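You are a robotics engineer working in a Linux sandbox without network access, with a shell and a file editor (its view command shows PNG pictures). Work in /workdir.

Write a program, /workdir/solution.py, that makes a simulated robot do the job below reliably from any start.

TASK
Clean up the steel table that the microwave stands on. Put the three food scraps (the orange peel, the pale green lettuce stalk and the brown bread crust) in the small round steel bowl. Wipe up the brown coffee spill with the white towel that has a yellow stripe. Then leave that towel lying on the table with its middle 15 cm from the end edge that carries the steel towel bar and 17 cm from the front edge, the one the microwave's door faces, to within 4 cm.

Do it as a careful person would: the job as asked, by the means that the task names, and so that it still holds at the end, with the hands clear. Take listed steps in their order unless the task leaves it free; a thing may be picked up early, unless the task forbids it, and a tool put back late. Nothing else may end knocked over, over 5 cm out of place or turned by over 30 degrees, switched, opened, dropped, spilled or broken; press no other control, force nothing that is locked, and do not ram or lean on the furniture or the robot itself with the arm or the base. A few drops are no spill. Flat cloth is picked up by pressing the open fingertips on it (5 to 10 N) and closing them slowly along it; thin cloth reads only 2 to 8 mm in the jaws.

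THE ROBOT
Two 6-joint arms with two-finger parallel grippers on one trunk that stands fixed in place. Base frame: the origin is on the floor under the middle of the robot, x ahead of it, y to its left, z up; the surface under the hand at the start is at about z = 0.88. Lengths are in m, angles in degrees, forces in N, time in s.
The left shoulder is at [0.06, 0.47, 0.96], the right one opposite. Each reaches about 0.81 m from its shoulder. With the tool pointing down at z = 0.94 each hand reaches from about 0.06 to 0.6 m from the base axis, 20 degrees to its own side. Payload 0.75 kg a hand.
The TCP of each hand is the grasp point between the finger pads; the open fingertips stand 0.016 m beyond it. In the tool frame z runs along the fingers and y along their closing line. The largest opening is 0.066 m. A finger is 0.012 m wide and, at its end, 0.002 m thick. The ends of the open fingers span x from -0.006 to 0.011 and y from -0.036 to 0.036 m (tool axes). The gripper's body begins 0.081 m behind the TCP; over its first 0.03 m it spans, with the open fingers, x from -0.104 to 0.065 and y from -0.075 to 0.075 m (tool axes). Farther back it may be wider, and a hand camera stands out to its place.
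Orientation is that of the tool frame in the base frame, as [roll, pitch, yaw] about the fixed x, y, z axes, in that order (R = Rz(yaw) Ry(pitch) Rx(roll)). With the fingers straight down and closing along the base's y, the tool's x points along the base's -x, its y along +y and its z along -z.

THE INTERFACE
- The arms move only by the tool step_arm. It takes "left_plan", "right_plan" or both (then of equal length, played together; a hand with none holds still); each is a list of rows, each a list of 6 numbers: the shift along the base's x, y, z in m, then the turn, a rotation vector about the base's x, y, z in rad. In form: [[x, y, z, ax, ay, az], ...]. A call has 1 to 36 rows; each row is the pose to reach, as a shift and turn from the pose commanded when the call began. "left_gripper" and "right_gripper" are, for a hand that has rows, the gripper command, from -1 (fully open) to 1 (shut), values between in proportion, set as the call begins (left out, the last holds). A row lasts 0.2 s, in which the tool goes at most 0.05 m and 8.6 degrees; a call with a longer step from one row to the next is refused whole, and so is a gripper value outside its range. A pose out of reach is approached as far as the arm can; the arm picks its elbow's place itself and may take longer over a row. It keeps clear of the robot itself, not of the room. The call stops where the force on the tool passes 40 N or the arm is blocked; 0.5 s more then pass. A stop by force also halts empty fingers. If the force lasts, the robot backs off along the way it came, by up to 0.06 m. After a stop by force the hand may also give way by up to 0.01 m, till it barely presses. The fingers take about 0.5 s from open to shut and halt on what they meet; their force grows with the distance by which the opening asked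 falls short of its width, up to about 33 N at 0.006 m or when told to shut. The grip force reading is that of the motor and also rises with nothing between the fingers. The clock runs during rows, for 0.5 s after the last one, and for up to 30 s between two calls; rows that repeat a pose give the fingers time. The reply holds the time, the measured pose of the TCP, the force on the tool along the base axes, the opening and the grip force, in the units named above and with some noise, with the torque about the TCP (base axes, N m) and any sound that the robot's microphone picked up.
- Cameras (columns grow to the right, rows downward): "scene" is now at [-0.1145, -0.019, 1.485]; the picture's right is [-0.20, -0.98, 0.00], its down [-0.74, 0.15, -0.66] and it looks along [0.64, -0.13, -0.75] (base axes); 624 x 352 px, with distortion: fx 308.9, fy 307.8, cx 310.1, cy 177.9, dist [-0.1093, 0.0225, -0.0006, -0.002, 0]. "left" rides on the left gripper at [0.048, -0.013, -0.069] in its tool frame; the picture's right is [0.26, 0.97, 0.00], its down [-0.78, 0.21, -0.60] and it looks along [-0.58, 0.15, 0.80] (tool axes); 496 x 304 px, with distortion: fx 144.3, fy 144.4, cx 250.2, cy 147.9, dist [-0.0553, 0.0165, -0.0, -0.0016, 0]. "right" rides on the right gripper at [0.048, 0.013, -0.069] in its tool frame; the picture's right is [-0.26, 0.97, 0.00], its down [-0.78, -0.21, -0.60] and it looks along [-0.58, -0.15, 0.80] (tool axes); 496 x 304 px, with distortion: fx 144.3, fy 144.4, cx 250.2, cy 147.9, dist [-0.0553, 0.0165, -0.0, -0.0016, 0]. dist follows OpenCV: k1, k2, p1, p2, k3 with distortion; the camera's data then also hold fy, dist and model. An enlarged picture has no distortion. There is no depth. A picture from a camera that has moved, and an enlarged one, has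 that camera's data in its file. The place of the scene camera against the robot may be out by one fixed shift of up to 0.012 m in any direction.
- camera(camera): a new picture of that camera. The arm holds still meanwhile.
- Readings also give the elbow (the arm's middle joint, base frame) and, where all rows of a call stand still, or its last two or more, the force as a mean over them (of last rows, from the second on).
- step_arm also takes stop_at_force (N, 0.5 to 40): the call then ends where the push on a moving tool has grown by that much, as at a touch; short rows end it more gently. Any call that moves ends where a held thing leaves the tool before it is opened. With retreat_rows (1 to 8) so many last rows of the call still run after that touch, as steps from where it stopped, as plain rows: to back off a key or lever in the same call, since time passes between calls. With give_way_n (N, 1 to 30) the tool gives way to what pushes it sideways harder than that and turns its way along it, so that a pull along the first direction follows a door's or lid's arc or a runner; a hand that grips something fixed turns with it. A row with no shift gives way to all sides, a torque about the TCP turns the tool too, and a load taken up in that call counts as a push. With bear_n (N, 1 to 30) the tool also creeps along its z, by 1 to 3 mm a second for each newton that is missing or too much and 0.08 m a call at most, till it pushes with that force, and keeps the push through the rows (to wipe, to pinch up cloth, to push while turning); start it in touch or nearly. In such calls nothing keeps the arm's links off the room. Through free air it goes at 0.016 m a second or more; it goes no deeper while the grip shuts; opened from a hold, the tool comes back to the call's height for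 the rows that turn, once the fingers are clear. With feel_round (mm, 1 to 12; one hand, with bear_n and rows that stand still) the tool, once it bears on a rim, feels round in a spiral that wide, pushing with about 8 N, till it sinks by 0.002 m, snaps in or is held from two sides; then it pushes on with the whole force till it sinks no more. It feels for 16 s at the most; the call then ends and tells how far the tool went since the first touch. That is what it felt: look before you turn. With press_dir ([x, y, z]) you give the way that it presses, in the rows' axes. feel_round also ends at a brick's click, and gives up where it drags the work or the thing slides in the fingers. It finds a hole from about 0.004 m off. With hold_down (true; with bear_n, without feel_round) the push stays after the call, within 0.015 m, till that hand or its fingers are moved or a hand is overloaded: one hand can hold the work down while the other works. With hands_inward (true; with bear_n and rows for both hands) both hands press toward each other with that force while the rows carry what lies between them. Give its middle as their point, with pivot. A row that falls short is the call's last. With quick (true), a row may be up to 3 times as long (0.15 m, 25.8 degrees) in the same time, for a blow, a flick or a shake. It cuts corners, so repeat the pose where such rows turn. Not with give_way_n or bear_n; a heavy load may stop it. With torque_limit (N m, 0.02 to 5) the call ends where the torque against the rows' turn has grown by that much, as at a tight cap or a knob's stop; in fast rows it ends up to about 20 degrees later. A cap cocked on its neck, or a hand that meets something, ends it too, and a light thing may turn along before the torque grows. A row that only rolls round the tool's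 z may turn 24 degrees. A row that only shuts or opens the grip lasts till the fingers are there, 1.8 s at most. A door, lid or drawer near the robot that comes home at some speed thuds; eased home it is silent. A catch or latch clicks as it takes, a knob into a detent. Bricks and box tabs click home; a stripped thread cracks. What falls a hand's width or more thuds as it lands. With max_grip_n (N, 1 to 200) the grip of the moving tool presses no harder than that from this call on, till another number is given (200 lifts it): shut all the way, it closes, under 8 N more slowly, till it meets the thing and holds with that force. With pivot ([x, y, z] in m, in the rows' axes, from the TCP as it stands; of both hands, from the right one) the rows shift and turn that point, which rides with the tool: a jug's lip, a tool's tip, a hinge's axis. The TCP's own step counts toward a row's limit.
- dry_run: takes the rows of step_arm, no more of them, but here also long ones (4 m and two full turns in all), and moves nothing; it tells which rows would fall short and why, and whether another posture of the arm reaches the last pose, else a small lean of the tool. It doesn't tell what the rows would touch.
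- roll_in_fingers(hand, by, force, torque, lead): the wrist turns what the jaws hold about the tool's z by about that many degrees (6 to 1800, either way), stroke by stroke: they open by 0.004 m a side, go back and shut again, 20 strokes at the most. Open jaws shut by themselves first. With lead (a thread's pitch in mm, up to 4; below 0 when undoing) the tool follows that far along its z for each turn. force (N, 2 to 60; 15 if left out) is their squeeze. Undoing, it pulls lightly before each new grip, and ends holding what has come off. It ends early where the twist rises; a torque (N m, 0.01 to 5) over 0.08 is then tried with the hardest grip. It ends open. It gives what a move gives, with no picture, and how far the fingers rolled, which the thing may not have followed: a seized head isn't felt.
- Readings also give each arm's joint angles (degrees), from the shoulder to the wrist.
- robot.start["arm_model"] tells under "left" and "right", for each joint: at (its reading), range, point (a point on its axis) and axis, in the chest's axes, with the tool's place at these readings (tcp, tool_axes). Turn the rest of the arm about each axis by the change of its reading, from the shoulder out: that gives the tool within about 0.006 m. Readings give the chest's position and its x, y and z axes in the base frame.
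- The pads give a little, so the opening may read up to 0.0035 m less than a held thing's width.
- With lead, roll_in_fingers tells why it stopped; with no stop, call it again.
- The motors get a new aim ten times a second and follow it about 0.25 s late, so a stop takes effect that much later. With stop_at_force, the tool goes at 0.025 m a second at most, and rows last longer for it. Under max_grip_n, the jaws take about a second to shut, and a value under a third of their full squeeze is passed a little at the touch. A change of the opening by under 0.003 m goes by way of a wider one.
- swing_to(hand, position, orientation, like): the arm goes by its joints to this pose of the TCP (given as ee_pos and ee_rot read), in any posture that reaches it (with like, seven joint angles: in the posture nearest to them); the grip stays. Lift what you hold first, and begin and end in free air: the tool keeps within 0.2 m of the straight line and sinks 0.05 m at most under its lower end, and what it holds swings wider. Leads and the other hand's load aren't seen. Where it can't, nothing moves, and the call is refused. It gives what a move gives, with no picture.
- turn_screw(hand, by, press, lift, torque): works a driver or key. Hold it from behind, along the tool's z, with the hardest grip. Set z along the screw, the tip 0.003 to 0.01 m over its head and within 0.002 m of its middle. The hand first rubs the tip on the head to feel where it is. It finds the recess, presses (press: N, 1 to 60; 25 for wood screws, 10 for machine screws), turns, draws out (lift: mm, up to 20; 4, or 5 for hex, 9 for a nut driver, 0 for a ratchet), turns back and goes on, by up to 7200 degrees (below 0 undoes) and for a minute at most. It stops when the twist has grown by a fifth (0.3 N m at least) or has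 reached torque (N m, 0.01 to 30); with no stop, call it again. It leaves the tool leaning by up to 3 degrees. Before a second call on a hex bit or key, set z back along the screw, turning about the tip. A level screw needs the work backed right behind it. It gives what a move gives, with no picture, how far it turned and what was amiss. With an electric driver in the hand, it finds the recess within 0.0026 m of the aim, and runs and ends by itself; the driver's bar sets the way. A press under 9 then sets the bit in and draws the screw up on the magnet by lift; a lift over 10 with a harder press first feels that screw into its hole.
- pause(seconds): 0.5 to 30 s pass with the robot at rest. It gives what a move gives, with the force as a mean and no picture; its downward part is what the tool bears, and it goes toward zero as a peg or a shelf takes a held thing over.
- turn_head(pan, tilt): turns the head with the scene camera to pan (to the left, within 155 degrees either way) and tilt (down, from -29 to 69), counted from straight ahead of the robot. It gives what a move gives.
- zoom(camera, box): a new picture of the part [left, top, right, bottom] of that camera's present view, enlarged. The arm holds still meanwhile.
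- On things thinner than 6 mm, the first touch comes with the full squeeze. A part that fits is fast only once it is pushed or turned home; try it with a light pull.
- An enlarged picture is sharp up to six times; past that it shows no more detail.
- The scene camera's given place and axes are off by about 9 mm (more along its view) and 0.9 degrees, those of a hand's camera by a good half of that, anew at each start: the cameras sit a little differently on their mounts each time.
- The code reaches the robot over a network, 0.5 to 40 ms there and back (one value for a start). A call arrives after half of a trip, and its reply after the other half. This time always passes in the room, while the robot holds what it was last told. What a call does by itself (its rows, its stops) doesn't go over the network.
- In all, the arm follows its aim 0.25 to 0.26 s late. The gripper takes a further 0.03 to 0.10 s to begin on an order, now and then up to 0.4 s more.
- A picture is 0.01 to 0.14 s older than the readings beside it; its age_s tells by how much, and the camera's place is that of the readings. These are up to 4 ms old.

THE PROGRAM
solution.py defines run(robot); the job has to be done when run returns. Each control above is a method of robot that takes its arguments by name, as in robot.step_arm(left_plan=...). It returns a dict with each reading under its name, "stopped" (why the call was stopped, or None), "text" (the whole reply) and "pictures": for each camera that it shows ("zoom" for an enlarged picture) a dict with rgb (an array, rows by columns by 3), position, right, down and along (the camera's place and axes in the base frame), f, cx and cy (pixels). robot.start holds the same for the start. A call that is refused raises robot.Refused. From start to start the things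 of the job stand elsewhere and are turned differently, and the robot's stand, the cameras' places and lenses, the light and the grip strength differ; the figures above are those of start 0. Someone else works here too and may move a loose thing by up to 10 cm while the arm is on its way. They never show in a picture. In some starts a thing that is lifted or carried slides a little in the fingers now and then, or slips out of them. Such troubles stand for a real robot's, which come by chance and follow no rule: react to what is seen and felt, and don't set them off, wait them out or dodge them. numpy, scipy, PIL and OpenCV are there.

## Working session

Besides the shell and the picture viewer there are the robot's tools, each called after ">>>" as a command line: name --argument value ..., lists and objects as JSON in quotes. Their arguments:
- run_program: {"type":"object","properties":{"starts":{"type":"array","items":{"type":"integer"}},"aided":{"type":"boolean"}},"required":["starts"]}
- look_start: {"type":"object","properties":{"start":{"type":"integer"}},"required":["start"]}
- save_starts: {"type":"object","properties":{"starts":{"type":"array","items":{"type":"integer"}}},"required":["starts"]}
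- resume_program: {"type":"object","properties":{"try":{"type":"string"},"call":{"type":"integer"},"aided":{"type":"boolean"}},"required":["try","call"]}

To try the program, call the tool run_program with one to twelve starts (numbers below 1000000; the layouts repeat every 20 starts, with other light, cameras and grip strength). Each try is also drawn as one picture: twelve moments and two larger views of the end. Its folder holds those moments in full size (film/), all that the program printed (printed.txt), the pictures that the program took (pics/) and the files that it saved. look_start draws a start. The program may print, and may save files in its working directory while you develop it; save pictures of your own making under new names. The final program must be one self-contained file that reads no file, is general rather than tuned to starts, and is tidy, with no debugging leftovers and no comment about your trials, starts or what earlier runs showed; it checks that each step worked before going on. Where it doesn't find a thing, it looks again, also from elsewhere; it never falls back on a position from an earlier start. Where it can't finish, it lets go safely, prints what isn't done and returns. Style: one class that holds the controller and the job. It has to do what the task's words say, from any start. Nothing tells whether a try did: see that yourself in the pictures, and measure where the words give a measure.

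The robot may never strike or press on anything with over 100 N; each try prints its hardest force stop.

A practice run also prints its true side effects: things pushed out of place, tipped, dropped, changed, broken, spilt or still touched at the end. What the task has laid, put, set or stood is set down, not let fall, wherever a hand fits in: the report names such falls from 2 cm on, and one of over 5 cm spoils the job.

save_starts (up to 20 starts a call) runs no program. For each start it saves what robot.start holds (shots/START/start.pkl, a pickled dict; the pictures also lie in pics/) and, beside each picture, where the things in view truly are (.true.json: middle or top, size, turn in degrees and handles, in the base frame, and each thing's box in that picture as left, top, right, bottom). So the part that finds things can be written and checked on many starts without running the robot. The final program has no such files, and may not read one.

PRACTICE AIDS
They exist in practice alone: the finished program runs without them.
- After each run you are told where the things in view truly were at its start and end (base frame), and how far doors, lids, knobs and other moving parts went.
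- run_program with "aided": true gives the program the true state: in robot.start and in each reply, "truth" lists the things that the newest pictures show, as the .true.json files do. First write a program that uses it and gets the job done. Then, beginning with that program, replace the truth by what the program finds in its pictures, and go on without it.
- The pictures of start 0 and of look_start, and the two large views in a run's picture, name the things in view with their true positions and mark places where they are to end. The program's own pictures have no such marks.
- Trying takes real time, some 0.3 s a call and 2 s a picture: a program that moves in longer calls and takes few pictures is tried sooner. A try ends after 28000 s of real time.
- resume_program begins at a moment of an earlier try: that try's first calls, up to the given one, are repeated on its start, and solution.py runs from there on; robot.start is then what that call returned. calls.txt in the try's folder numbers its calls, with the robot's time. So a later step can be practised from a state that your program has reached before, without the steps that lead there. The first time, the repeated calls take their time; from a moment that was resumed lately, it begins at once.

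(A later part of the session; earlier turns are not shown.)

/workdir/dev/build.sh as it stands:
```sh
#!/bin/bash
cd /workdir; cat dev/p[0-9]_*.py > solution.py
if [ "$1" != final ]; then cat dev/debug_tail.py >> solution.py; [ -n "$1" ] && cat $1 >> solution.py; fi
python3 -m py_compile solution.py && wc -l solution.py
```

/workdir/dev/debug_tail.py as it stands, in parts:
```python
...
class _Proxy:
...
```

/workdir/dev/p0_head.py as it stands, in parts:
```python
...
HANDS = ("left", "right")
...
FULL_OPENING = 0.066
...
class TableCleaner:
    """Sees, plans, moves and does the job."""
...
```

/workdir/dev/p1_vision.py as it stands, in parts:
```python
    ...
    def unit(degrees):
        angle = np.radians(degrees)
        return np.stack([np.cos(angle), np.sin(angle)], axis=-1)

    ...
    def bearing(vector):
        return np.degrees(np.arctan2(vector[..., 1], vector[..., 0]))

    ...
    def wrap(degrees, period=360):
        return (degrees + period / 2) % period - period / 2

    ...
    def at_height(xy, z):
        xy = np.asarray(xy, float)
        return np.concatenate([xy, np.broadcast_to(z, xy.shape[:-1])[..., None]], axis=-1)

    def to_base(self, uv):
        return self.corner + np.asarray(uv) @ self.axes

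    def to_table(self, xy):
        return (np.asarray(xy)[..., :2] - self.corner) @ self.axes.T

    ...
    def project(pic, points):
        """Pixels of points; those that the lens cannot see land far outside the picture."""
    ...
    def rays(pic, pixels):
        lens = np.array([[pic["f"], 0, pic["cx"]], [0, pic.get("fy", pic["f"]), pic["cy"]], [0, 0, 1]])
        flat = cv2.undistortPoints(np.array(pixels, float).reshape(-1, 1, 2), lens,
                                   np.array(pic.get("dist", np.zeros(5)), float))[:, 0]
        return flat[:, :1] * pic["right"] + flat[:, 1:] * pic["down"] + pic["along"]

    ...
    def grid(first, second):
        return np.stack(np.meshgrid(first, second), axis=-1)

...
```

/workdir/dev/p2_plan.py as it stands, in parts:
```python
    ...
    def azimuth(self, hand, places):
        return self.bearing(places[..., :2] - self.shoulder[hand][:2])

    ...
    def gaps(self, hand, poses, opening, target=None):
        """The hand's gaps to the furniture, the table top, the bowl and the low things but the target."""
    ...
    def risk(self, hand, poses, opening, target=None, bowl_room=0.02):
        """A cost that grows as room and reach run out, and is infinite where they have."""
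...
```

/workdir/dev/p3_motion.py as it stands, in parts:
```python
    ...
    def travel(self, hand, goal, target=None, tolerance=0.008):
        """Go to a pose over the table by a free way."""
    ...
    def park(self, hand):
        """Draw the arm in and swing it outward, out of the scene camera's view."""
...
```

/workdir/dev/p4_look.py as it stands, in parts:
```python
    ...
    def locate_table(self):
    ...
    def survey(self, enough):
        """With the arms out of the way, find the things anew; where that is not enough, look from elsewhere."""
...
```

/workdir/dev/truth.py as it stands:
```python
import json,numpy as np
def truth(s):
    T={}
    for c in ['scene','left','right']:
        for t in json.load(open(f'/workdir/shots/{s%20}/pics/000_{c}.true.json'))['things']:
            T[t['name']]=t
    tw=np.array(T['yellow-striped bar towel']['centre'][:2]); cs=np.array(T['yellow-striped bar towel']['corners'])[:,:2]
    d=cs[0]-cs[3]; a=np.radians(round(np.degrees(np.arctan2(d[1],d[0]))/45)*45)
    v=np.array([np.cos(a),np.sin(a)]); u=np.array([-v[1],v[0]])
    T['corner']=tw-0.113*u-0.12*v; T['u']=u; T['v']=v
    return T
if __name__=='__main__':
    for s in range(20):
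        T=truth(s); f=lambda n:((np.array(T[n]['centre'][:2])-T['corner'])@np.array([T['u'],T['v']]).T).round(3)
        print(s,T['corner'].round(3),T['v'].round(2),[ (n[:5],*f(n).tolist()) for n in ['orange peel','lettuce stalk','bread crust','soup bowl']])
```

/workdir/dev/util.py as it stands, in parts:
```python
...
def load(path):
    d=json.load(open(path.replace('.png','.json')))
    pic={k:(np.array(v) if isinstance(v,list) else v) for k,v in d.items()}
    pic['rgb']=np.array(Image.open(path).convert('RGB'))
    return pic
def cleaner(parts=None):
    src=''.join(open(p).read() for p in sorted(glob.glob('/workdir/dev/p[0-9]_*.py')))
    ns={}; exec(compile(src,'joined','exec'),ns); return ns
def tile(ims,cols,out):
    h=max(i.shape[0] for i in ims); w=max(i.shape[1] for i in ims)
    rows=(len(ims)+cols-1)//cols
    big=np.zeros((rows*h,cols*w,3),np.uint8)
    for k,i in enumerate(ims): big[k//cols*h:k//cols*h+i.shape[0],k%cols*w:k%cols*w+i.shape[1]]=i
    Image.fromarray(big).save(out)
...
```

View /workdir/runs/017_start111/film.png

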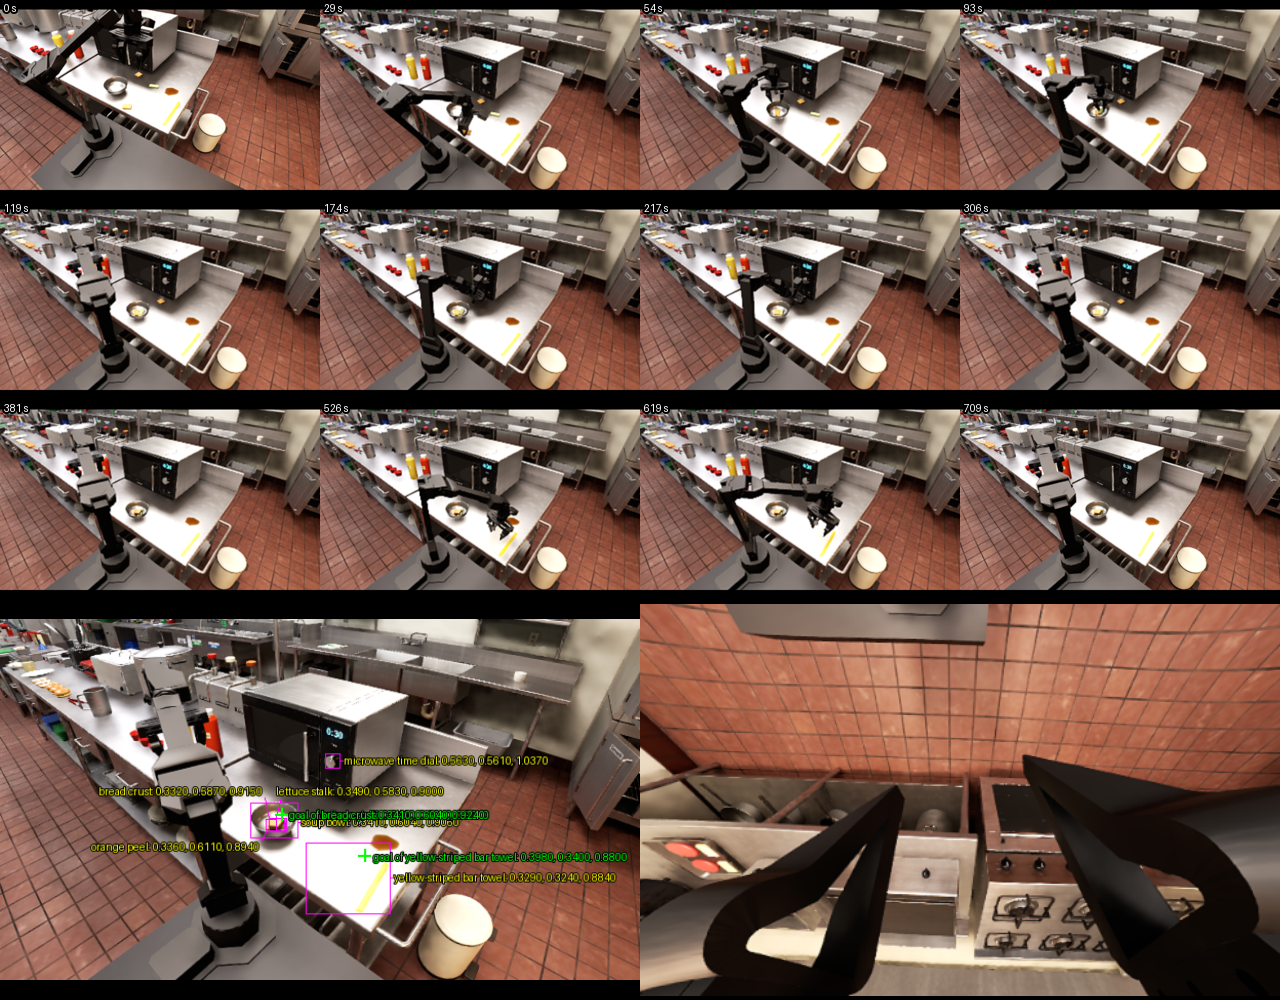

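```bash
cd /workdir && cat > dev/x_cal.py <<'E'

def run(robot):
    import pickle
    t=_time.time(); p=_Proxy(robot); c=TableCleaner(p)
    for h in HANDS: c.park(h)
    c.locate_table(); c.survey(lambda: c.towel)
    rng=np.random.default_rng(3); data=[]
    scene=robot.camera(camera='scene')['truth']
    for hand in HANDS:
        cand=[]
        for _ in range(4000):
            xy=c.to_base([rng.uniform(0.1,0.65),rng.uniform(0.0,0.22)])
            pose=np.r_[xy,rng.uniform(0.99,1.1),c.azimuth(hand,xy)+rng.choice([0,0,-45,45,-85,85]),rng.choice([0,0,20,40])]
            if c.risk(hand,pose,FULL_OPENING)<0.1 and c.gaps(hand,pose,FULL_OPENING)['furniture']>0.07: cand.append(pose)
            if len(cand)==14: break
        cand.sort(key=lambda q:c.to_table(q)[0])
        for pose in cand:
            try: c.travel(hand,pose,tolerance=0.03)
            except Trouble as e: print(e); break
            r=robot.camera(camera=hand)
            data.append({'hand':hand,'pic':r['pictures'][hand],'truth':r['truth'],'pose':c.pose(hand),'read':{k:v for k,v in c.readings.items() if k.startswith(hand)}})
        c.park(hand)
    pickle.dump({'data':data,'scene':scene,'shoulder':c.shoulder,'corner':c.corner,'axes':c.axes,'microwave':c.microwave,'things':(c.bowl,c.towel,c.scraps,c.spill)},open('cal.pkl','wb'))
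    print('real',round(_time.time()-t),'sim',c.readings['t'],len(data))
E
dev/build.sh dev/x_cal.py
```

```text
1255 solution.py
```

>>> run_program --starts '[111,118,100,104]' --aided true

```text
start 111: the program ran to its end; ended at 69 s after 40 calls; force stops 0; side effects: none; picture: runs/019_start111/film.png
truly, at the start (base frame, m): orange peel middle [0.265, 0.458, 0.887], turned 117.0 degrees; soup bowl middle [0.345, 0.6, 0.906], turned -55.0 degrees; lettuce stalk middle [0.48, 0.421, 0.888], turned -69.0 degrees; bread crust middle [0.526, 0.568, 0.889], turned -102.0 degrees; yellow-striped bar towel middle [0.348, 0.303, 0.884], its own corners [[0.26, 0.377, 0.881], [0.259, 0.37, 0.883], [0.265, 0.37, 0.884], [0.271, 0.374, 0.885]], 26% lying open; microwave time dial middle [0.563, 0.561, 1.037], turned to 0.0 degrees (shut 0.0, open 330.0)
truly, at the end (base frame, m): orange peel middle [0.265, 0.458, 0.887], turned 117.0 degrees; soup bowl middle [0.345, 0.6, 0.906], turned -55.0 degrees; lettuce stalk middle [0.48, 0.421, 0.888], turned -69.0 degrees; bread crust middle [0.526, 0.568, 0.889], turned -102.0 degrees; yellow-striped bar towel middle [0.348, 0.303, 0.884], its own corners [[0.26, 0.377, 0.881], [0.259, 0.37, 0.883], [0.265, 0.37, 0.884], [0.271, 0.374, 0.885]], 26% lying open; microwave time dial middle [0.563, 0.561, 1.037], turned to 0.0 degrees (shut 0.0, open 330.0)
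truly, parts that move: microwave time dial turns from 0 (shut) to 330 (open) degrees: 0 at the start, 0 to 0 on the way, 0 at the end; microwave start button slides from 0 (shut) to 2 (open) mm: -0 at the start, -0 to -0 on the way, -0 at the end; microwave stop button slides from 0 (shut) to 2 (open) mm: -0 at the start, -0 to -0 on the way, -0 at the end; microwave door turns from 0 (shut) to 100 (open) degrees: 0 at the start, 0 to 0 on the way, 0 at the end; microwave turntable turns from 0 (shut) to 90 (open) degrees: 0 at the start, 0 to 0 on the way, 0 at the end
real 155 sim 68.6 14

start 118: the program ran to its end; ended at 121 s after 72 calls; force stops 0; side effects: none; picture: runs/019_start118/film.png
truly, at the start (base frame, m): orange peel middle [0.322, -0.192, 0.887], turned 24.0 degrees; soup bowl middle [0.4, 0.09, 0.906], turned 85.0 degrees; lettuce stalk middle [0.406, -0.179, 0.888], turned -43.0 degrees; bread crust middle [0.539, 0.063, 0.889], turned 55.0 degrees; yellow-striped bar towel middle [0.348, -0.297, 0.884], its own corners [[0.26, -0.223, 0.881], [0.259, -0.23, 0.883], [0.265, -0.23, 0.884], [0.27, -0.226, 0.885]], 26% lying open; hot sauce bottle lid middle [0.5, 0.53, 1.083], turned -90.0 degrees; oil bottle lid middle [0.43, 0.63, 1.083], turned -90.0 degrees; hot sauce bottle middle [0.5, 0.53, 0.984], turned -90.0 degrees; oil bottle middle [0.43, 0.63, 0.984], turned -90.0 degrees; microwave door middle [0.588, 0.206, 1.031], turned to 0.0 degrees (shut 0.0, open 100.0); microwave time dial middle [0.563, -0.039, 1.037], turned to 0.0 degrees (shut 0.0, open 330.0); dip cup middle [0.37, 0.8, 0.898], turned -90.0 degrees; microwave start button middle [0.572, -0.061, 0.929], slid to -0.0 (shut 0.0, open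 0.002); microwave stop button middle [0.572, -0.017, 0.929], slid to -0.0 (shut 0.0, open 0.002)
truly, at the end (base frame, m): orange peel middle [0.322, -0.192, 0.887], turned 24.0 degrees; soup bowl middle [0.4, 0.09, 0.906], turned 85.0 degrees; lettuce stalk middle [0.406, -0.179, 0.888], turned -43.0 degrees; bread crust middle [0.539, 0.063, 0.889], turned 55.0 degrees; yellow-striped bar towel middle [0.348, -0.297, 0.884], its own corners [[0.26, -0.223, 0.881], [0.259, -0.23, 0.883], [0.265, -0.23, 0.884], [0.27, -0.226, 0.885]], 26% lying open; microwave table top [0.618, 0.01, 0.88], turned -90.0 degrees; oil bottle lid middle [0.43, 0.63, 1.083], turned -90.0 degrees; oil bottle middle [0.43, 0.63, 0.984], turned -90.0 degrees; dip cup middle [0.37, 0.8, 0.898], turned -90.0 degrees; hot sauce bottle lid middle [0.5, 0.53, 1.083], turned -90.0 degrees; dip cup middle [0.37, 0.9, 0.898], turned -90.0 degrees; hot sauce bottle middle [0.5, 0.53, 0.984], turned -90.0 degrees
truly, parts that move: microwave door turns from 0 (shut) to 100 (open) degrees: 0 at the start, 0 to 0 on the way, 0 at the end; microwave time dial turns from 0 (shut) to 330 (open) degrees: 0 at the start, 0 to 0 on the way, 0 at the end; microwave start button slides from 0 (shut) to 2 (open) mm: -0 at the start, -0 to -0 on the way, -0 at the end; microwave stop button slides from 0 (shut) to 2 (open) mm: -0 at the start, -0 to -0 on the way, -0 at the end; microwave turntable turns from 0 (shut) to 90 (open) degrees: 0 at the start, 0 to 0 on the way, 0 at the end
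real 254 sim 120.6 28

start 100: the program ran to its end; ended at 99 s after 58 calls; force stops 0; side effects: none; picture: runs/019_start100/film.png
truly, at the start (base frame, m): orange peel middle [0.47, -0.028, 0.887], turned 31.0 degrees; soup bowl middle [0.718, 0.151, 0.906], turned 8.0 degrees; lettuce stalk middle [0.639, -0.181, 0.888], turned -2.0 degrees; bread crust middle [0.602, -0.088, 0.889], turned -134.0 degrees; yellow-striped bar towel middle [0.425, -0.208, 0.884], its own corners [[0.415, -0.094, 0.881], [0.409, -0.098, 0.883], [0.414, -0.102, 0.884], [0.42, -0.104, 0.885]], 26% lying open
truly, at the end (base frame, m): orange peel middle [0.47, -0.028, 0.887], turned 31.0 degrees; soup bowl middle [0.678, 0.062, 0.906], turned 9.0 degrees; lettuce stalk middle [0.639, -0.181, 0.888], turned -2.0 degrees; bread crust middle [0.602, -0.088, 0.889], turned -134.0 degrees; yellow-striped bar towel middle [0.425, -0.208, 0.884], its own corners [[0.415, -0.094, 0.881], [0.409, -0.098, 0.883], [0.414, -0.102, 0.884], [0.42, -0.104, 0.885]], 26% lying open
truly, parts that move: microwave time dial turns from 0 (shut) to 330 (open) degrees: 0 at the start, 0 to 0 on the way, 0 at the end; microwave start button slides from 0 (shut) to 2 (open) mm: -0 at the start, -0 to -0 on the way, -0 at the end; microwave stop button slides from 0 (shut) to 2 (open) mm: -0 at the start, -0 to -0 on the way, -0 at the end; microwave door turns from 0 (shut) to 100 (open) degrees: 0 at the start, 0 to 0 on the way, 0 at the end
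real 217 sim 98.6 22

start 104: the program ran to its end; ended at 119 s after 71 calls; force stops 0; side effects: none; picture: runs/019_start104/film.png
truly, at the start (base frame, m): orange peel middle [0.347, -0.177, 0.887], turned 83.0 degrees; soup bowl middle [0.42, 0.23, 0.906], turned -176.0 degrees; lettuce stalk middle [0.414, 0.069, 0.888], turned -132.0 degrees; bread crust middle [0.502, -0.074, 0.889], turned -49.0 degrees; yellow-striped bar towel middle [0.398, -0.347, 0.884], its own corners [[0.31, -0.273, 0.881], [0.309, -0.28, 0.883], [0.315, -0.28, 0.884], [0.321, -0.276, 0.885]], 26% lying open; oil bottle lid middle [0.48, 0.58, 1.083], turned -90.0 degrees; hot sauce bottle lid middle [0.55, 0.48, 1.083], turned -90.0 degrees; oil bottle middle [0.48, 0.58, 0.984], turned -90.0 degrees; hot sauce bottle middle [0.55, 0.48, 0.984], turned -90.0 degrees; microwave time dial middle [0.613, -0.088, 1.037], turned to 0.0 degrees (shut 0.0, open 330.0); dip cup middle [0.42, 0.75, 0.898], turned -90.0 degrees; microwave start button middle [0.622, -0.11, 0.929], slid to -0.0 (shut 0.0, open 0.002); microwave door middle [0.638, 0.156, 1.031], turned to 0.0 degrees (shut 0.0, open 100.0); microwave stop button middle [0.622, -0.066, 0.929], slid to -0.0 (shut 0.0, open 0.002); dip cup middle [0.42, 0.85, 0.898], turned -90.0 degrees
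truly, at the end (base frame, m): orange peel middle [0.347, -0.177, 0.887], turned 83.0 degrees; soup bowl middle [0.42, 0.23, 0.906], turned -176.0 degrees; lettuce stalk middle [0.414, 0.069, 0.888], turned -132.0 degrees; bread crust middle [0.502, -0.074, 0.889], turned -49.0 degrees; yellow-striped bar towel middle [0.398, -0.347, 0.884], its own corners [[0.31, -0.273, 0.881], [0.309, -0.28, 0.883], [0.315, -0.28, 0.884], [0.321, -0.276, 0.885]], 26% lying open; oil bottle lid middle [0.48, 0.58, 1.083], turned -90.0 degrees; oil bottle middle [0.48, 0.58, 0.984], turned -90.0 degrees
truly, parts that move: microwave time dial turns from 0 (shut) to 330 (open) degrees: 0 at the start, 0 to 0 on the way, 0 at the end; microwave start button slides from 0 (shut) to 2 (open) mm: -0 at the start, -0 to -0 on the way, -0 at the end; microwave door turns from 0 (shut) to 100 (open) degrees: 0 at the start, 0 to 0 on the way, 0 at the end; microwave stop button slides from 0 (shut) to 2 (open) mm: -0 at the start, -0 to -0 on the way, -0 at the end; microwave turntable turns from 0 (shut) to 90 (open) degrees: 0 at the start, 0 to 0 on the way, 0 at the end
real 252 sim 119.2 28
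```

```bash
cd /workdir && cat > dev/pnp.py <<'E'
import sys; sys.path.insert(0,'dev')
from util import *
from scipy.optimize import least_squares
from scipy.spatial.transform import Rotation as Rot
ns=cleaner(); TC=ns['TableCleaner']
np.set_printoptions(precision=1,suppress=True,linewidth=200)
def cloud(t):
    c=np.array(t['centre']); n=t['name']
    if 'towel' in n: return np.array(t['corners'])
    if 'bowl' in n:
        a=TC.unit(np.arange(0,360,10.)); return np.vstack([TC.at_height(c[:2]+0.069*a,0.931),TC.at_height(c[:2]+0.058*a,0.9),TC.at_height(c[:2]+0.035*a,0.881)])
    if n in('orange peel','lettuce stalk','bread crust'):
        k=np.array([[a,b,d] for a in(-1,1) for b in(-1,1) for d in(-1,1)])*np.array(t['size'])/2*0.88
        return c+Rot.from_euler('z',t['yaw'],degrees=True).apply(k)
    if 'button' in n or 'dial' in n or 'lid' in n or 'cup' in n: return c[None]
def moved(pic,x,about):
    R=Rot.from_rotvec(x[:3]); q=dict(pic)
    for k in('right','down','along'): q[k]=R.apply(pic[k])
    q['position']=about+R.apply(pic['position']-about)+x[3:]; return q
def solve(d):
    pic={k:(np.array(v) if isinstance(v,(list,tuple)) else v) for k,v in d['pic'].items()}; tcp=d['pose'][:3]
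    items=[(cloud(t),np.array(t['box'],float),t['name']) for t in d['truth'] if cloud(t) is not None and min(t['box'])>1 and t['box'][2]<494 and t['box'][3]<302]
    def res(x,keep):
        q=moved(pic,x,tcp); out=[]
        for c,b,n in keep:
            p=TC.project(q,c)
            if len(c)==1: out+=list(p[0]-(b[:2]+b[2:])/2)+[0,0]
            else: out+=list((np.r_[p.min(0),p.max(0)]-b)*(0.5 if 'towel' in n else 0.7))
        return np.r_[out,x[:3]/0.15,x[3:]/0.02]
    if len(items)<3: return None
    s=least_squares(res,np.zeros(6),args=(items,),loss='soft_l1',f_scale=3,x_scale=[.05]*3+[.01]*3)
    s=least_squares(res,s.x,args=(items,),loss='cauchy',f_scale=1,x_scale=[.05]*3+[.01]*3)
    cov=np.linalg.inv(s.jac.T@s.jac); r=abs(s.fun[:-6])
    return s.x,np.sqrt(np.diag(cov)),np.median(r),len(items)
if __name__=='__main__':
  for run in sys.argv[1:]:
    D=pickle.load(open(f'runs/{run}/cal.pkl','rb')); print(run)
    for d in D['data']:
        o=solve(d)
        if o is None: continue
        x,sd,r,n=o; h=d['hand']; Rt=Rot.from_euler('xyz',d['read'][h+'_ee_rot'],degrees=True)
        if np.degrees(sd[:3]).max()>0.8: continue
        w=d['pose'][:3]-D['shoulder'][h]; az=TC.bearing(w); Ra=Rot.from_euler('z',az,degrees=True)
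        print(h[0],f"r{np.hypot(*w[:2]):.2f} tw{TC.wrap(d['pose'][3]-az):4.0f} L{d['pose'][4]:3.0f} rot tool",np.degrees(Rt.inv().apply(x[:3])),'arm',np.degrees(Ra.inv().apply(x[:3])),'pos arm',Ra.inv().apply(x[3:])*1e3,f"sd{np.degrees(sd[:3]).max():.1f} e{r:.1f} n{n}")
E
python3 dev/pnp.py 019_start111 019_start118 019_start100 019_start104
```

```text
019_start111Traceback (most recent call last):
  File "/workdir/dev/pnp.py", line 39, in <module>
    o=solve(d)
  File "/workdir/dev/pnp.py", line 22, in solve
    items=[(cloud(t),np.array(t['box'],float),t['name']) for t in d['truth'] if cloud(t) is not None and min(t['box'])>1 and t['box'][2]<494 and t['box'][3]<302]
                                                                                                             ~^^^^^^^
KeyError: 'box'
```

```bash
cd /workdir && python3 - <<'E'
import pickle
D=pickle.load(open('runs/019_start111/cal.pkl','rb'))
for d in D['data'][:2]:
    for t in d['truth']: print(t)
    print(d['pic'].keys())
E
ls runs/019_start111 runs/019_start111/pics | head -30
```

```text
{'name': 'orange peel', 'centre': [0.265, 0.458, 0.887], 'size': [0.05, 0.034, 0.014], 'yaw': 117.0, 'tilt': 0, 'foot_top_z': [0.88, 0.894]}
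{'name': 'soup bowl', 'centre': [0.345, 0.6, 0.906], 'size': [0.14, 0.136, 0.051], 'yaw': -55.0, 'tilt': 0, 'foot_top_z': [0.88, 0.931]}
{'name': 'lettuce stalk', 'centre': [0.48, 0.421, 0.888], 'size': [0.06, 0.024, 0.016], 'yaw': -69.0, 'tilt': 0, 'foot_top_z': [0.88, 0.896]}
{'name': 'bread crust', 'centre': [0.526, 0.568, 0.889], 'size': [0.04, 0.04, 0.018], 'yaw': -102.0, 'tilt': 0, 'foot_top_z': [0.88, 0.898]}
{'name': 'yellow-striped bar towel', 'centre': [0.348, 0.303, 0.884], 'corners': [[0.44, 0.225, 0.881], [0.439, 0.372, 0.887], [0.26, 0.377, 0.881], [0.265, 0.223, 0.883]], 'top_z': 0.903, 'own_corners': [[0.26, 0.377, 0.881], [0.259, 0.37, 0.883], [0.265, 0.37, 0.884], [0.271, 0.374, 0.885]], 'lies_open': 0.26}
{'name': 'microwave time dial', 'centre': [0.563, 0.561, 1.037], 'handles': [[0.56, 0.561, 1.037]], 'moves': 'turns', 'axis': [1.0, 0.0, 0.0], 'pivot': [0.574, 0.561, 1.037], 'now': 0.0, 'shut_open': [0.0, 330.0]}
{'name': 'microwave start button', 'centre': [0.572, 0.54, 0.929], 'handles': [[0.57, 0.54, 0.929]], 'moves': 'slides', 'axis': [1.0, 0.0, 0.0], 'now': -0.0, 'shut_open': [0.0, 0.002]}
{'name': 'microwave stop button', 'centre': [0.572, 0.584, 0.929], 'handles': [[0.57, 0.584, 0.929]], 'moves': 'slides', 'axis': [1.0, 0.0, 0.0], 'now': -0.0, 'shut_open': [0.0, 0.002]}
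dict_keys(['position', 'right', 'down', 'along', 'f', 'cx', 'cy', 'fy', 'dist', 'model', 'age_s', 'rgb'])
{'name': 'orange peel', 'centre': [0.265, 0.458, 0.887], 'size': [0.05, 0.034, 0.014], 'yaw': 117.0, 'tilt': 0, 'foot_top_z': [0.88, 0.894]}
{'name': 'soup bowl', 'centre': [0.345, 0.6, 0.906], 'size': [0.14, 0.136, 0.051], 'yaw': -55.0, 'tilt': 0, 'foot_top_z': [0.88, 0.931]}
{'name': 'lettuce stalk', 'centre': [0.48, 0.421, 0.888], 'size': [0.06, 0.024, 0.016], 'yaw': -69.0, 'tilt': 0, 'foot_top_z': [0.88, 0.896]}
{'name': 'bread crust', 'centre': [0.526, 0.568, 0.889], 'size': [0.04, 0.04, 0.018], 'yaw': -102.0, 'tilt': 0, 'foot_top_z': [0.88, 0.898]}
{'name': 'yellow-striped bar towel', 'centre': [0.348, 0.303, 0.884], 'corners': [[0.44, 0.225, 0.881], [0.439, 0.372, 0.887], [0.26, 0.377, 0.881], [0.265, 0.223, 0.883]], 'top_z': 0.903, 'own_corners': [[0.26, 0.377, 0.881], [0.259, 0.37, 0.883], [0.265, 0.37, 0.884], [0.271, 0.374, 0.885]], 'lies_open': 0.26}
{'name': 'microwave table', 'top': [0.618, 0.61, 0.88], 'size': [0.8, 0.73], 'yaw': -90.0}
{'name': 'microwave time dial', 'centre': [0.563, 0.561, 1.037], 'handles': [[0.56, 0.561, 1.037]], 'moves': 'turns', 'axis': [1.0, 0.0, 0.0], 'pivot': [0.574, 0.561, 1.037], 'now': 0.0, 'shut_open': [0.0, 330.0]}
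{'name': 'microwave start button', 'centre': [0.572, 0.54, 0.929], 'handles': [[0.57, 0.54, 0.929]], 'moves': 'slides', 'axis': [1.0, 0.0, 0.0], 'now': -0.0, 'shut_open': [0.0, 0.002]}
{'name': 'microwave stop button', 'centre': [0.572, 0.584, 0.929], 'handles': [[0.57, 0.584, 0.929]], 'moves': 'slides', 'axis': [1.0, 0.0, 0.0], 'now': -0.0, 'shut_open': [0.0, 0.002]}
dict_keys(['position', 'right', 'down', 'along', 'f', 'cx', 'cy', 'fy', 'dist', 'model', 'age_s', 'rgb'])
runs/019_start111:
c004_scene.json
c004_scene.png
c006_scene.json
c006_scene.png
c007_zoom.json
c007_zoom.png
c008_zoom.json
c008_zoom.png
c009_zoom.json
c009_zoom.png
c010_zoom.json
c010_zoom.png
cal.pkl
calls.txt
film
film.png
log.txt
pics
printed.txt
solution.py

runs/019_start111/pics:
000_left.json
000_left.png
000_right.json
000_right.png
000_scene.json
000_scene.png
005_scene.json
```

```bash
cd /workdir && ls runs/019_start111/pics | tr '\n' ' '; python3 - <<'E'
import sys; sys.path.insert(0,'dev')
from util import *
D=pickle.load(open('runs/019_start118/cal.pkl','rb'))
tile([d['pic']['rgb'] for d in D['data'][::3]][:9],3,'view/p1.png')
print([d['pose'].round(2).tolist() for d in D['data'][::3]])
E
```

```text
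000_left.json 000_left.png 000_right.json 000_right.png 000_scene.json 000_scene.png 005_scene.json 005_scene.png 007_scene.json 007_scene.png 008_zoom.json 008_zoom.png 009_zoom.json 009_zoom.png 010_zoom.json 010_zoom.png 011_zoom.json 011_zoom.png 012_scene.json 012_scene.png 015_left.json 015_left.png 017_left.json 017_left.png 019_left.json 019_left.png 022_left.json 022_left.png 024_left.json 024_left.png 027_left.json 027_left.png 029_left.json 029_left.png 032_left.json 032_left.png 035_left.json 035_left.png 037_left.json 037_left.png 040_left.json 040_left.png 042_left.json 042_left.png 045_left.json 045_left.png 047_left.json 047_left.png [[0.23, 0.02, 1.04, 15.73, 1.3], [0.22, 0.1, 1.07, -22.6, 0.0], [0.26, 0.16, 1.04, 28.1, 0.3], [0.33, 0.2, 1.04, -45.22, 38.8], [0.34, 0.24, 1.06, 5.15, 41.12], [0.3, -0.23, 1.06, 45.45, 38.41], [0.33, -0.18, 1.01, 47.03, 19.5], [0.36, -0.1, 1.0, 50.26, 38.9], [0.39, -0.07, 1.02, 51.11, 18.8], [0.24, -0.01, 1.03, 68.33, 39.1]]
```

View /workdir/view/p1.png

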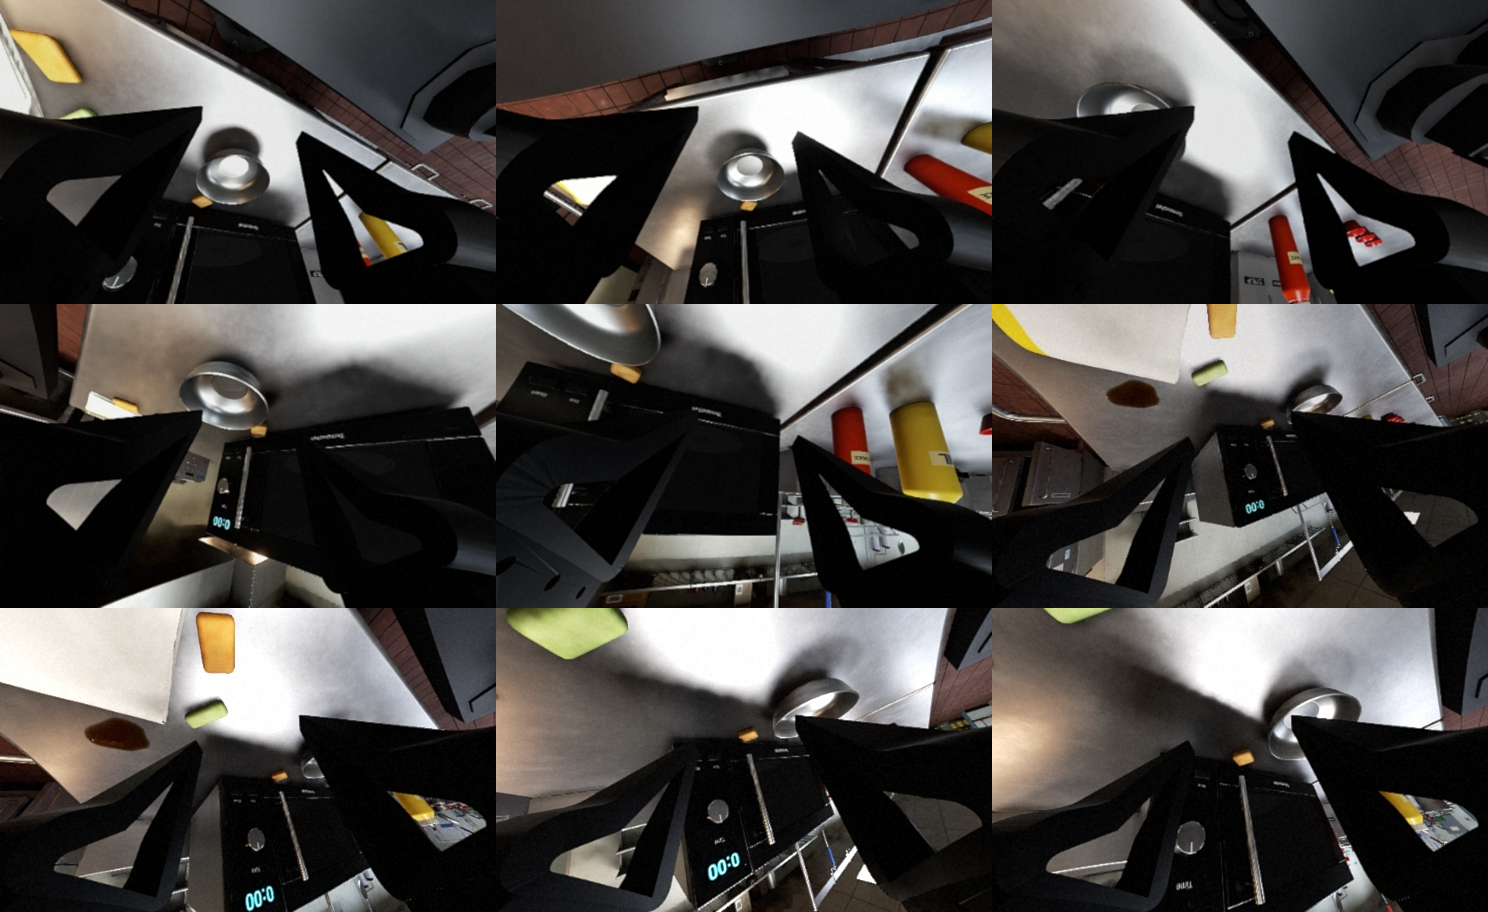

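```bash
cd /workdir && cat > dev/vp.py <<'E'
import sys; sys.path.insert(0,'dev')
from util import *
from truth import truth
from scipy.spatial.transform import Rotation as Rot
ns=cleaner(); TC=ns['TableCleaner']
np.set_printoptions(precision=1,suppress=True,linewidth=200,formatter={'float':lambda x:f'{x:5.1f}'})
F=260; W,H=1000,640
def norm_pic(p): return {k:(np.array(v) if isinstance(v,(list,tuple)) else v) for k,v in p.items()}
def segments(pic,hand,draw=False):
    g=TC.grid((np.arange(W)-W/2)/F,(np.arange(H)-H/2)/F)
    pts=pic['position']+g[...,:1]*pic['right']+g[...,1:]*pic['down']+pic['along']
    px=TC.project(pic,pts).astype(np.float32)
    grey=np.sqrt(pic['rgb'].mean(axis=2)/255)*255
    im=cv2.remap(grey.astype(np.float32),px[...,0],px[...,1],cv2.INTER_CUBIC,borderMode=cv2.BORDER_REPLICATE).clip(0,255).astype(np.uint8)
    ok=np.all((px>3)&(px<[492,300]),axis=-1)
    L=cv2.createLineSegmentDetector(cv2.LSD_REFINE_STD,0.6).detect(im)[0][:,0].reshape(-1,2,2)
    mid=L.mean(axis=1); ln=np.linalg.norm(L[:,0]-L[:,1],axis=1)
    i=mid.round().astype(int).clip(0,[W-1,H-1]); x,y=((mid-[W/2,H/2])/F).T
    if hand=='right': x=-x
    fingers=((x<-0.2-0.33*(y+0.35))&(y>-0.45))|((x>0.25+0.1*y)&(y>-0.3+0.3*(x-0.3)))
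    keep=ok[i[:,1],i[:,0]]&(ln>22)&~fingers
    L=L[keep]; n=(L-[W/2,H/2])/F
    r=n[...,:1]*pic['right']+n[...,1:]*pic['down']+pic['along']; r/=np.linalg.norm(r,axis=-1,keepdims=True)
    return (r,L,im) if draw else r
def fit(rays,axes,prior=np.zeros(3),spread=5.0):
    normal=np.cross(rays[:,0],rays[:,1]); span=np.linalg.norm(normal,axis=1); normal/=span[:,None]
    mid=rays.sum(axis=1); mid/=np.linalg.norm(mid,axis=1,keepdims=True)
    lever=np.sqrt(1-(mid@axes.T)**2).clip(0.25)
    noise=np.radians(0.25)+0.0012/span
    steps=np.radians(np.arange(-9,9.1,0.75)); X=np.stack(np.meshgrid(steps,steps,steps),-1).reshape(-1,3)
    J=np.cross(normal[:,None],axes[None])/lever[...,None]; r0=normal@axes.T/lever
    e=abs(r0[None]+np.einsum('sak,nk->nsa',J,X)).min(axis=2)/(noise+0.008)
    sc=(np.exp(-e**2/2)*np.minimum(span,0.8)).sum(axis=1)-0.05*((np.degrees(X-prior)/spread)**2).sum(axis=1)
    x=X[sc.argmax()]
    for it in range(8):
        n=Rot.from_rotvec(x).apply(normal); r=n@axes.T/lever; a=abs(r).argmin(axis=1); k=np.arange(len(a))
        r=r[k,a]; Jk=np.cross(n,axes[a])/lever[k,a][:,None]; w=1/noise**2/(1+(r/noise/(2.5 if it<3 else 1.5))**2)**2
        A=(Jk*w[:,None]).T@Jk+np.eye(3)/np.radians(spread)**2
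        x=x+np.linalg.solve(A,-Jk.T@(w*r)+(prior-x)/np.radians(spread)**2)
    return x,np.degrees(np.sqrt(np.diag(np.linalg.inv(A)))),a,abs(r)<2*noise
if __name__=='__main__':
  for run in sys.argv[1:]:
    D=pickle.load(open(f'runs/{run}/cal.pkl','rb')); print(run); T=truth(int(run.split('start')[1])); ims=[]
    axes=np.array([np.r_[T['u'],0],np.r_[T['v'],0],[0,0,1]])
    for d in D['data']:
        h=d['hand']; pic=norm_pic(d['pic']); rays,L,im=segments(pic,h,True); x,sd,a,inl=fit(rays,axes)
        im=cv2.cvtColor(im,cv2.COLOR_GRAY2RGB)
        for l,k,i in zip(L,a,inl): cv2.line(im,tuple(l[0].astype(int).tolist()),tuple(l[1].astype(int).tolist()),[(255,0,0),(0,255,0),(60,90,255)][k] if i else (255,255,0),3 if i else 1)
        ims.append(cv2.resize(im,None,fx=.5,fy=.5,interpolation=cv2.INTER_AREA))
        Rt=Rot.from_euler('xyz',d['read'][h+'_ee_rot'],degrees=True)
        w=d['pose'][:3]-D['shoulder'][h]; az=TC.bearing(w); Ra=Rot.from_euler('z',az,degrees=True)
        if sd.max()<0.9: print(h[0],f"r{np.hypot(*w[:2]):.2f} tw{TC.wrap(d['pose'][3]-az):4.0f} L{d['pose'][4]:3.0f} tool",np.degrees(Rt.inv().apply(x)),'arm',np.degrees(Ra.inv().apply(x)),f"sd{sd.max():.1f} n{inl.sum()}/{len(inl)}")
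    tile(ims[::3][:9],3,'view/p1.png')
E
python3 dev/vp.py 019_start111 019_start118
```

```text
019_start111
l r0.39 tw  -0 L -1 tool [  2.9   2.7   1.0] arm [ -3.0   2.7  -0.9] sd0.4 n64/86
l r0.34 tw   0 L -1 tool [  2.9   2.6   0.7] arm [ -2.9   2.6  -0.7] sd0.3 n63/93
l r0.23 tw  85 L 23 tool [ -4.0   2.4   1.7] arm [ -2.0   4.5   0.1] sd0.2 n65/125
l r0.27 tw   1 L -1 tool [  2.7   2.3   1.0] arm [ -2.8   2.2  -1.0] sd0.3 n67/115
l r0.32 tw  -0 L 19 tool [  2.2   2.9   0.4] arm [ -1.9   2.9  -1.1] sd0.2 n56/95
l r0.29 tw  85 L  2 tool [ -3.4   1.8   1.7] arm [ -1.5   3.6  -1.5] sd0.3 n36/84
l r0.31 tw  46 L -0 tool [ -0.7   4.4   0.8] arm [ -2.7   3.6  -0.8] sd0.3 n83/122
l r0.28 tw -85 L 41 tool [  1.1  -3.4   1.4] arm [ -3.4  -0.4  -1.7] sd0.3 n42/77
l r0.28 tw  84 L  1 tool [ -3.2   2.9   1.2] arm [ -2.6   3.5  -1.1] sd0.3 n40/95
l r0.31 tw   1 L -1 tool [  1.9   3.4   1.2] arm [ -2.0   3.3  -1.3] sd0.2 n177/209
l r0.29 tw  84 L 20 tool [ -3.9   2.0   1.0] arm [ -1.6   4.2   0.4] sd0.3 n75/95
l r0.41 tw   0 L 40 tool [  0.4   3.3  -0.5] arm [ -0.7   3.3   0.1] sd0.2 n120/137
l r0.39 tw -45 L  1 tool [  3.8   0.3   1.2] arm [ -2.4   2.8  -1.2] sd0.3 n127/163
l r0.42 tw  -0 L 39 tool [  0.5   3.4  -0.6] arm [ -0.7   3.4   0.2] sd0.2 n119/131
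019_start118
l r0.48 tw  85 L  1 tool [ -2.8   1.9   3.0] arm [ -1.6   3.1  -2.9] sd0.2 n50/98
l r0.53 tw   0 L 18 tool [  1.5   3.0   2.1] arm [ -0.8   3.0  -2.5] sd0.2 n48/86
l r0.44 tw  -0 L  0 tool [  1.5   2.7   2.5] arm [ -1.5   2.7  -2.5] sd0.3 n34/55
l r0.41 tw  45 L  0 tool [ -0.8   3.6   2.7] arm [ -2.0   3.2  -2.6] sd0.2 n62/97
l r0.41 tw -45 L 21 tool [  3.1   0.0   1.9] arm [ -1.6   1.5  -2.8] sd0.4 n43/91
l r0.40 tw  85 L 20 tool [ -2.8   1.0   2.5] arm [ -0.7   3.6  -1.4] sd0.2 n58/81
l r0.37 tw  85 L  0 tool [ -2.6   1.7   2.6] arm [ -1.5   2.7  -2.6] sd0.3 n34/57
l r0.42 tw  -1 L 38 tool [  0.9   3.3   1.3] arm [  0.1   3.2  -1.6] sd0.2 n44/94
l r0.38 tw -44 L  1 tool [  3.1   0.5   2.1] arm [ -1.9   2.4  -2.2] sd0.2 n46/67
l r0.39 tw  -0 L 39 tool [  1.0   3.2   1.4] arm [  0.1   3.2  -1.7] sd0.3 n37/75
l r0.32 tw  45 L  1 tool [ -0.8   3.3   2.8] arm [ -1.7   3.0  -2.7] sd0.3 n117/140
l r0.41 tw   0 L 39 tool [  1.3   3.1   1.6] arm [ -0.0   3.1  -2.1] sd0.3 n43/103
l r0.37 tw  45 L 41 tool [ -2.9   2.6   1.5] arm [  0.4   4.1   0.8] sd0.3 n45/79
l r0.38 tw -84 L 21 tool [  2.9  -2.3   2.2] arm [ -2.5   1.7  -3.0] sd0.2 n33/60
r r0.35 tw  85 L 40 tool [  3.1  -2.5   2.8] arm [  2.4  -0.8  -4.3] sd0.5 n24/66
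r r0.34 tw   0 L 38 tool [ -1.9  -1.2   5.2] arm [  4.7  -1.2  -2.9] sd0.2 n53/87
r r0.33 tw -45 L 41 tool [ -1.1   2.9   4.4] arm [  4.6  -0.6  -2.7] sd0.2 n58/96
r r0.39 tw  -0 L 41 tool [ -1.9  -1.6   5.4] arm [  4.9  -1.6  -2.8] sd0.3 n47/90
r r0.40 tw  -0 L 20 tool [ -2.6  -2.1   4.8] arm [  4.0  -2.1  -3.7] sd0.4 n28/53
r r0.41 tw  45 L 40 tool [  1.0  -2.8   4.6] arm [  3.5  -0.4  -4.2] sd0.3 n42/86
r r0.47 tw   1 L 20 tool [ -3.2  -1.1   4.2] arm [  4.4  -1.1  -2.8] sd0.5 n25/55
r r0.48 tw  -0 L 39 tool [ -1.6  -0.4   5.5] arm [  4.7  -0.4  -3.2] sd0.4 n40/66
r r0.50 tw   0 L 41 tool [ -1.3  -1.7   5.5] arm [  4.6  -1.7  -3.3] sd0.3 n51/89
r r0.45 tw  44 L  1 tool [ -1.4  -3.7   2.7] arm [  3.6  -1.6  -2.9] sd0.3 n35/57
r r0.52 tw   1 L 19 tool [ -2.3  -1.8   3.8] arm [  3.5  -1.8  -2.8] sd0.5 n23/45
r r0.50 tw  -0 L 40 tool [ -1.4  -1.0   5.5] arm [  4.6  -1.0  -3.3] sd0.4 n47/90
r r0.51 tw  -0 L 42 tool [ -1.3  -1.4   5.2] arm [  4.4  -1.4  -3.0] sd0.2 n62/104
r r0.49 tw   0 L 39 tool [ -1.1  -1.5   5.2] arm [  4.2  -1.5  -3.4] sd0.2 n68/113
```

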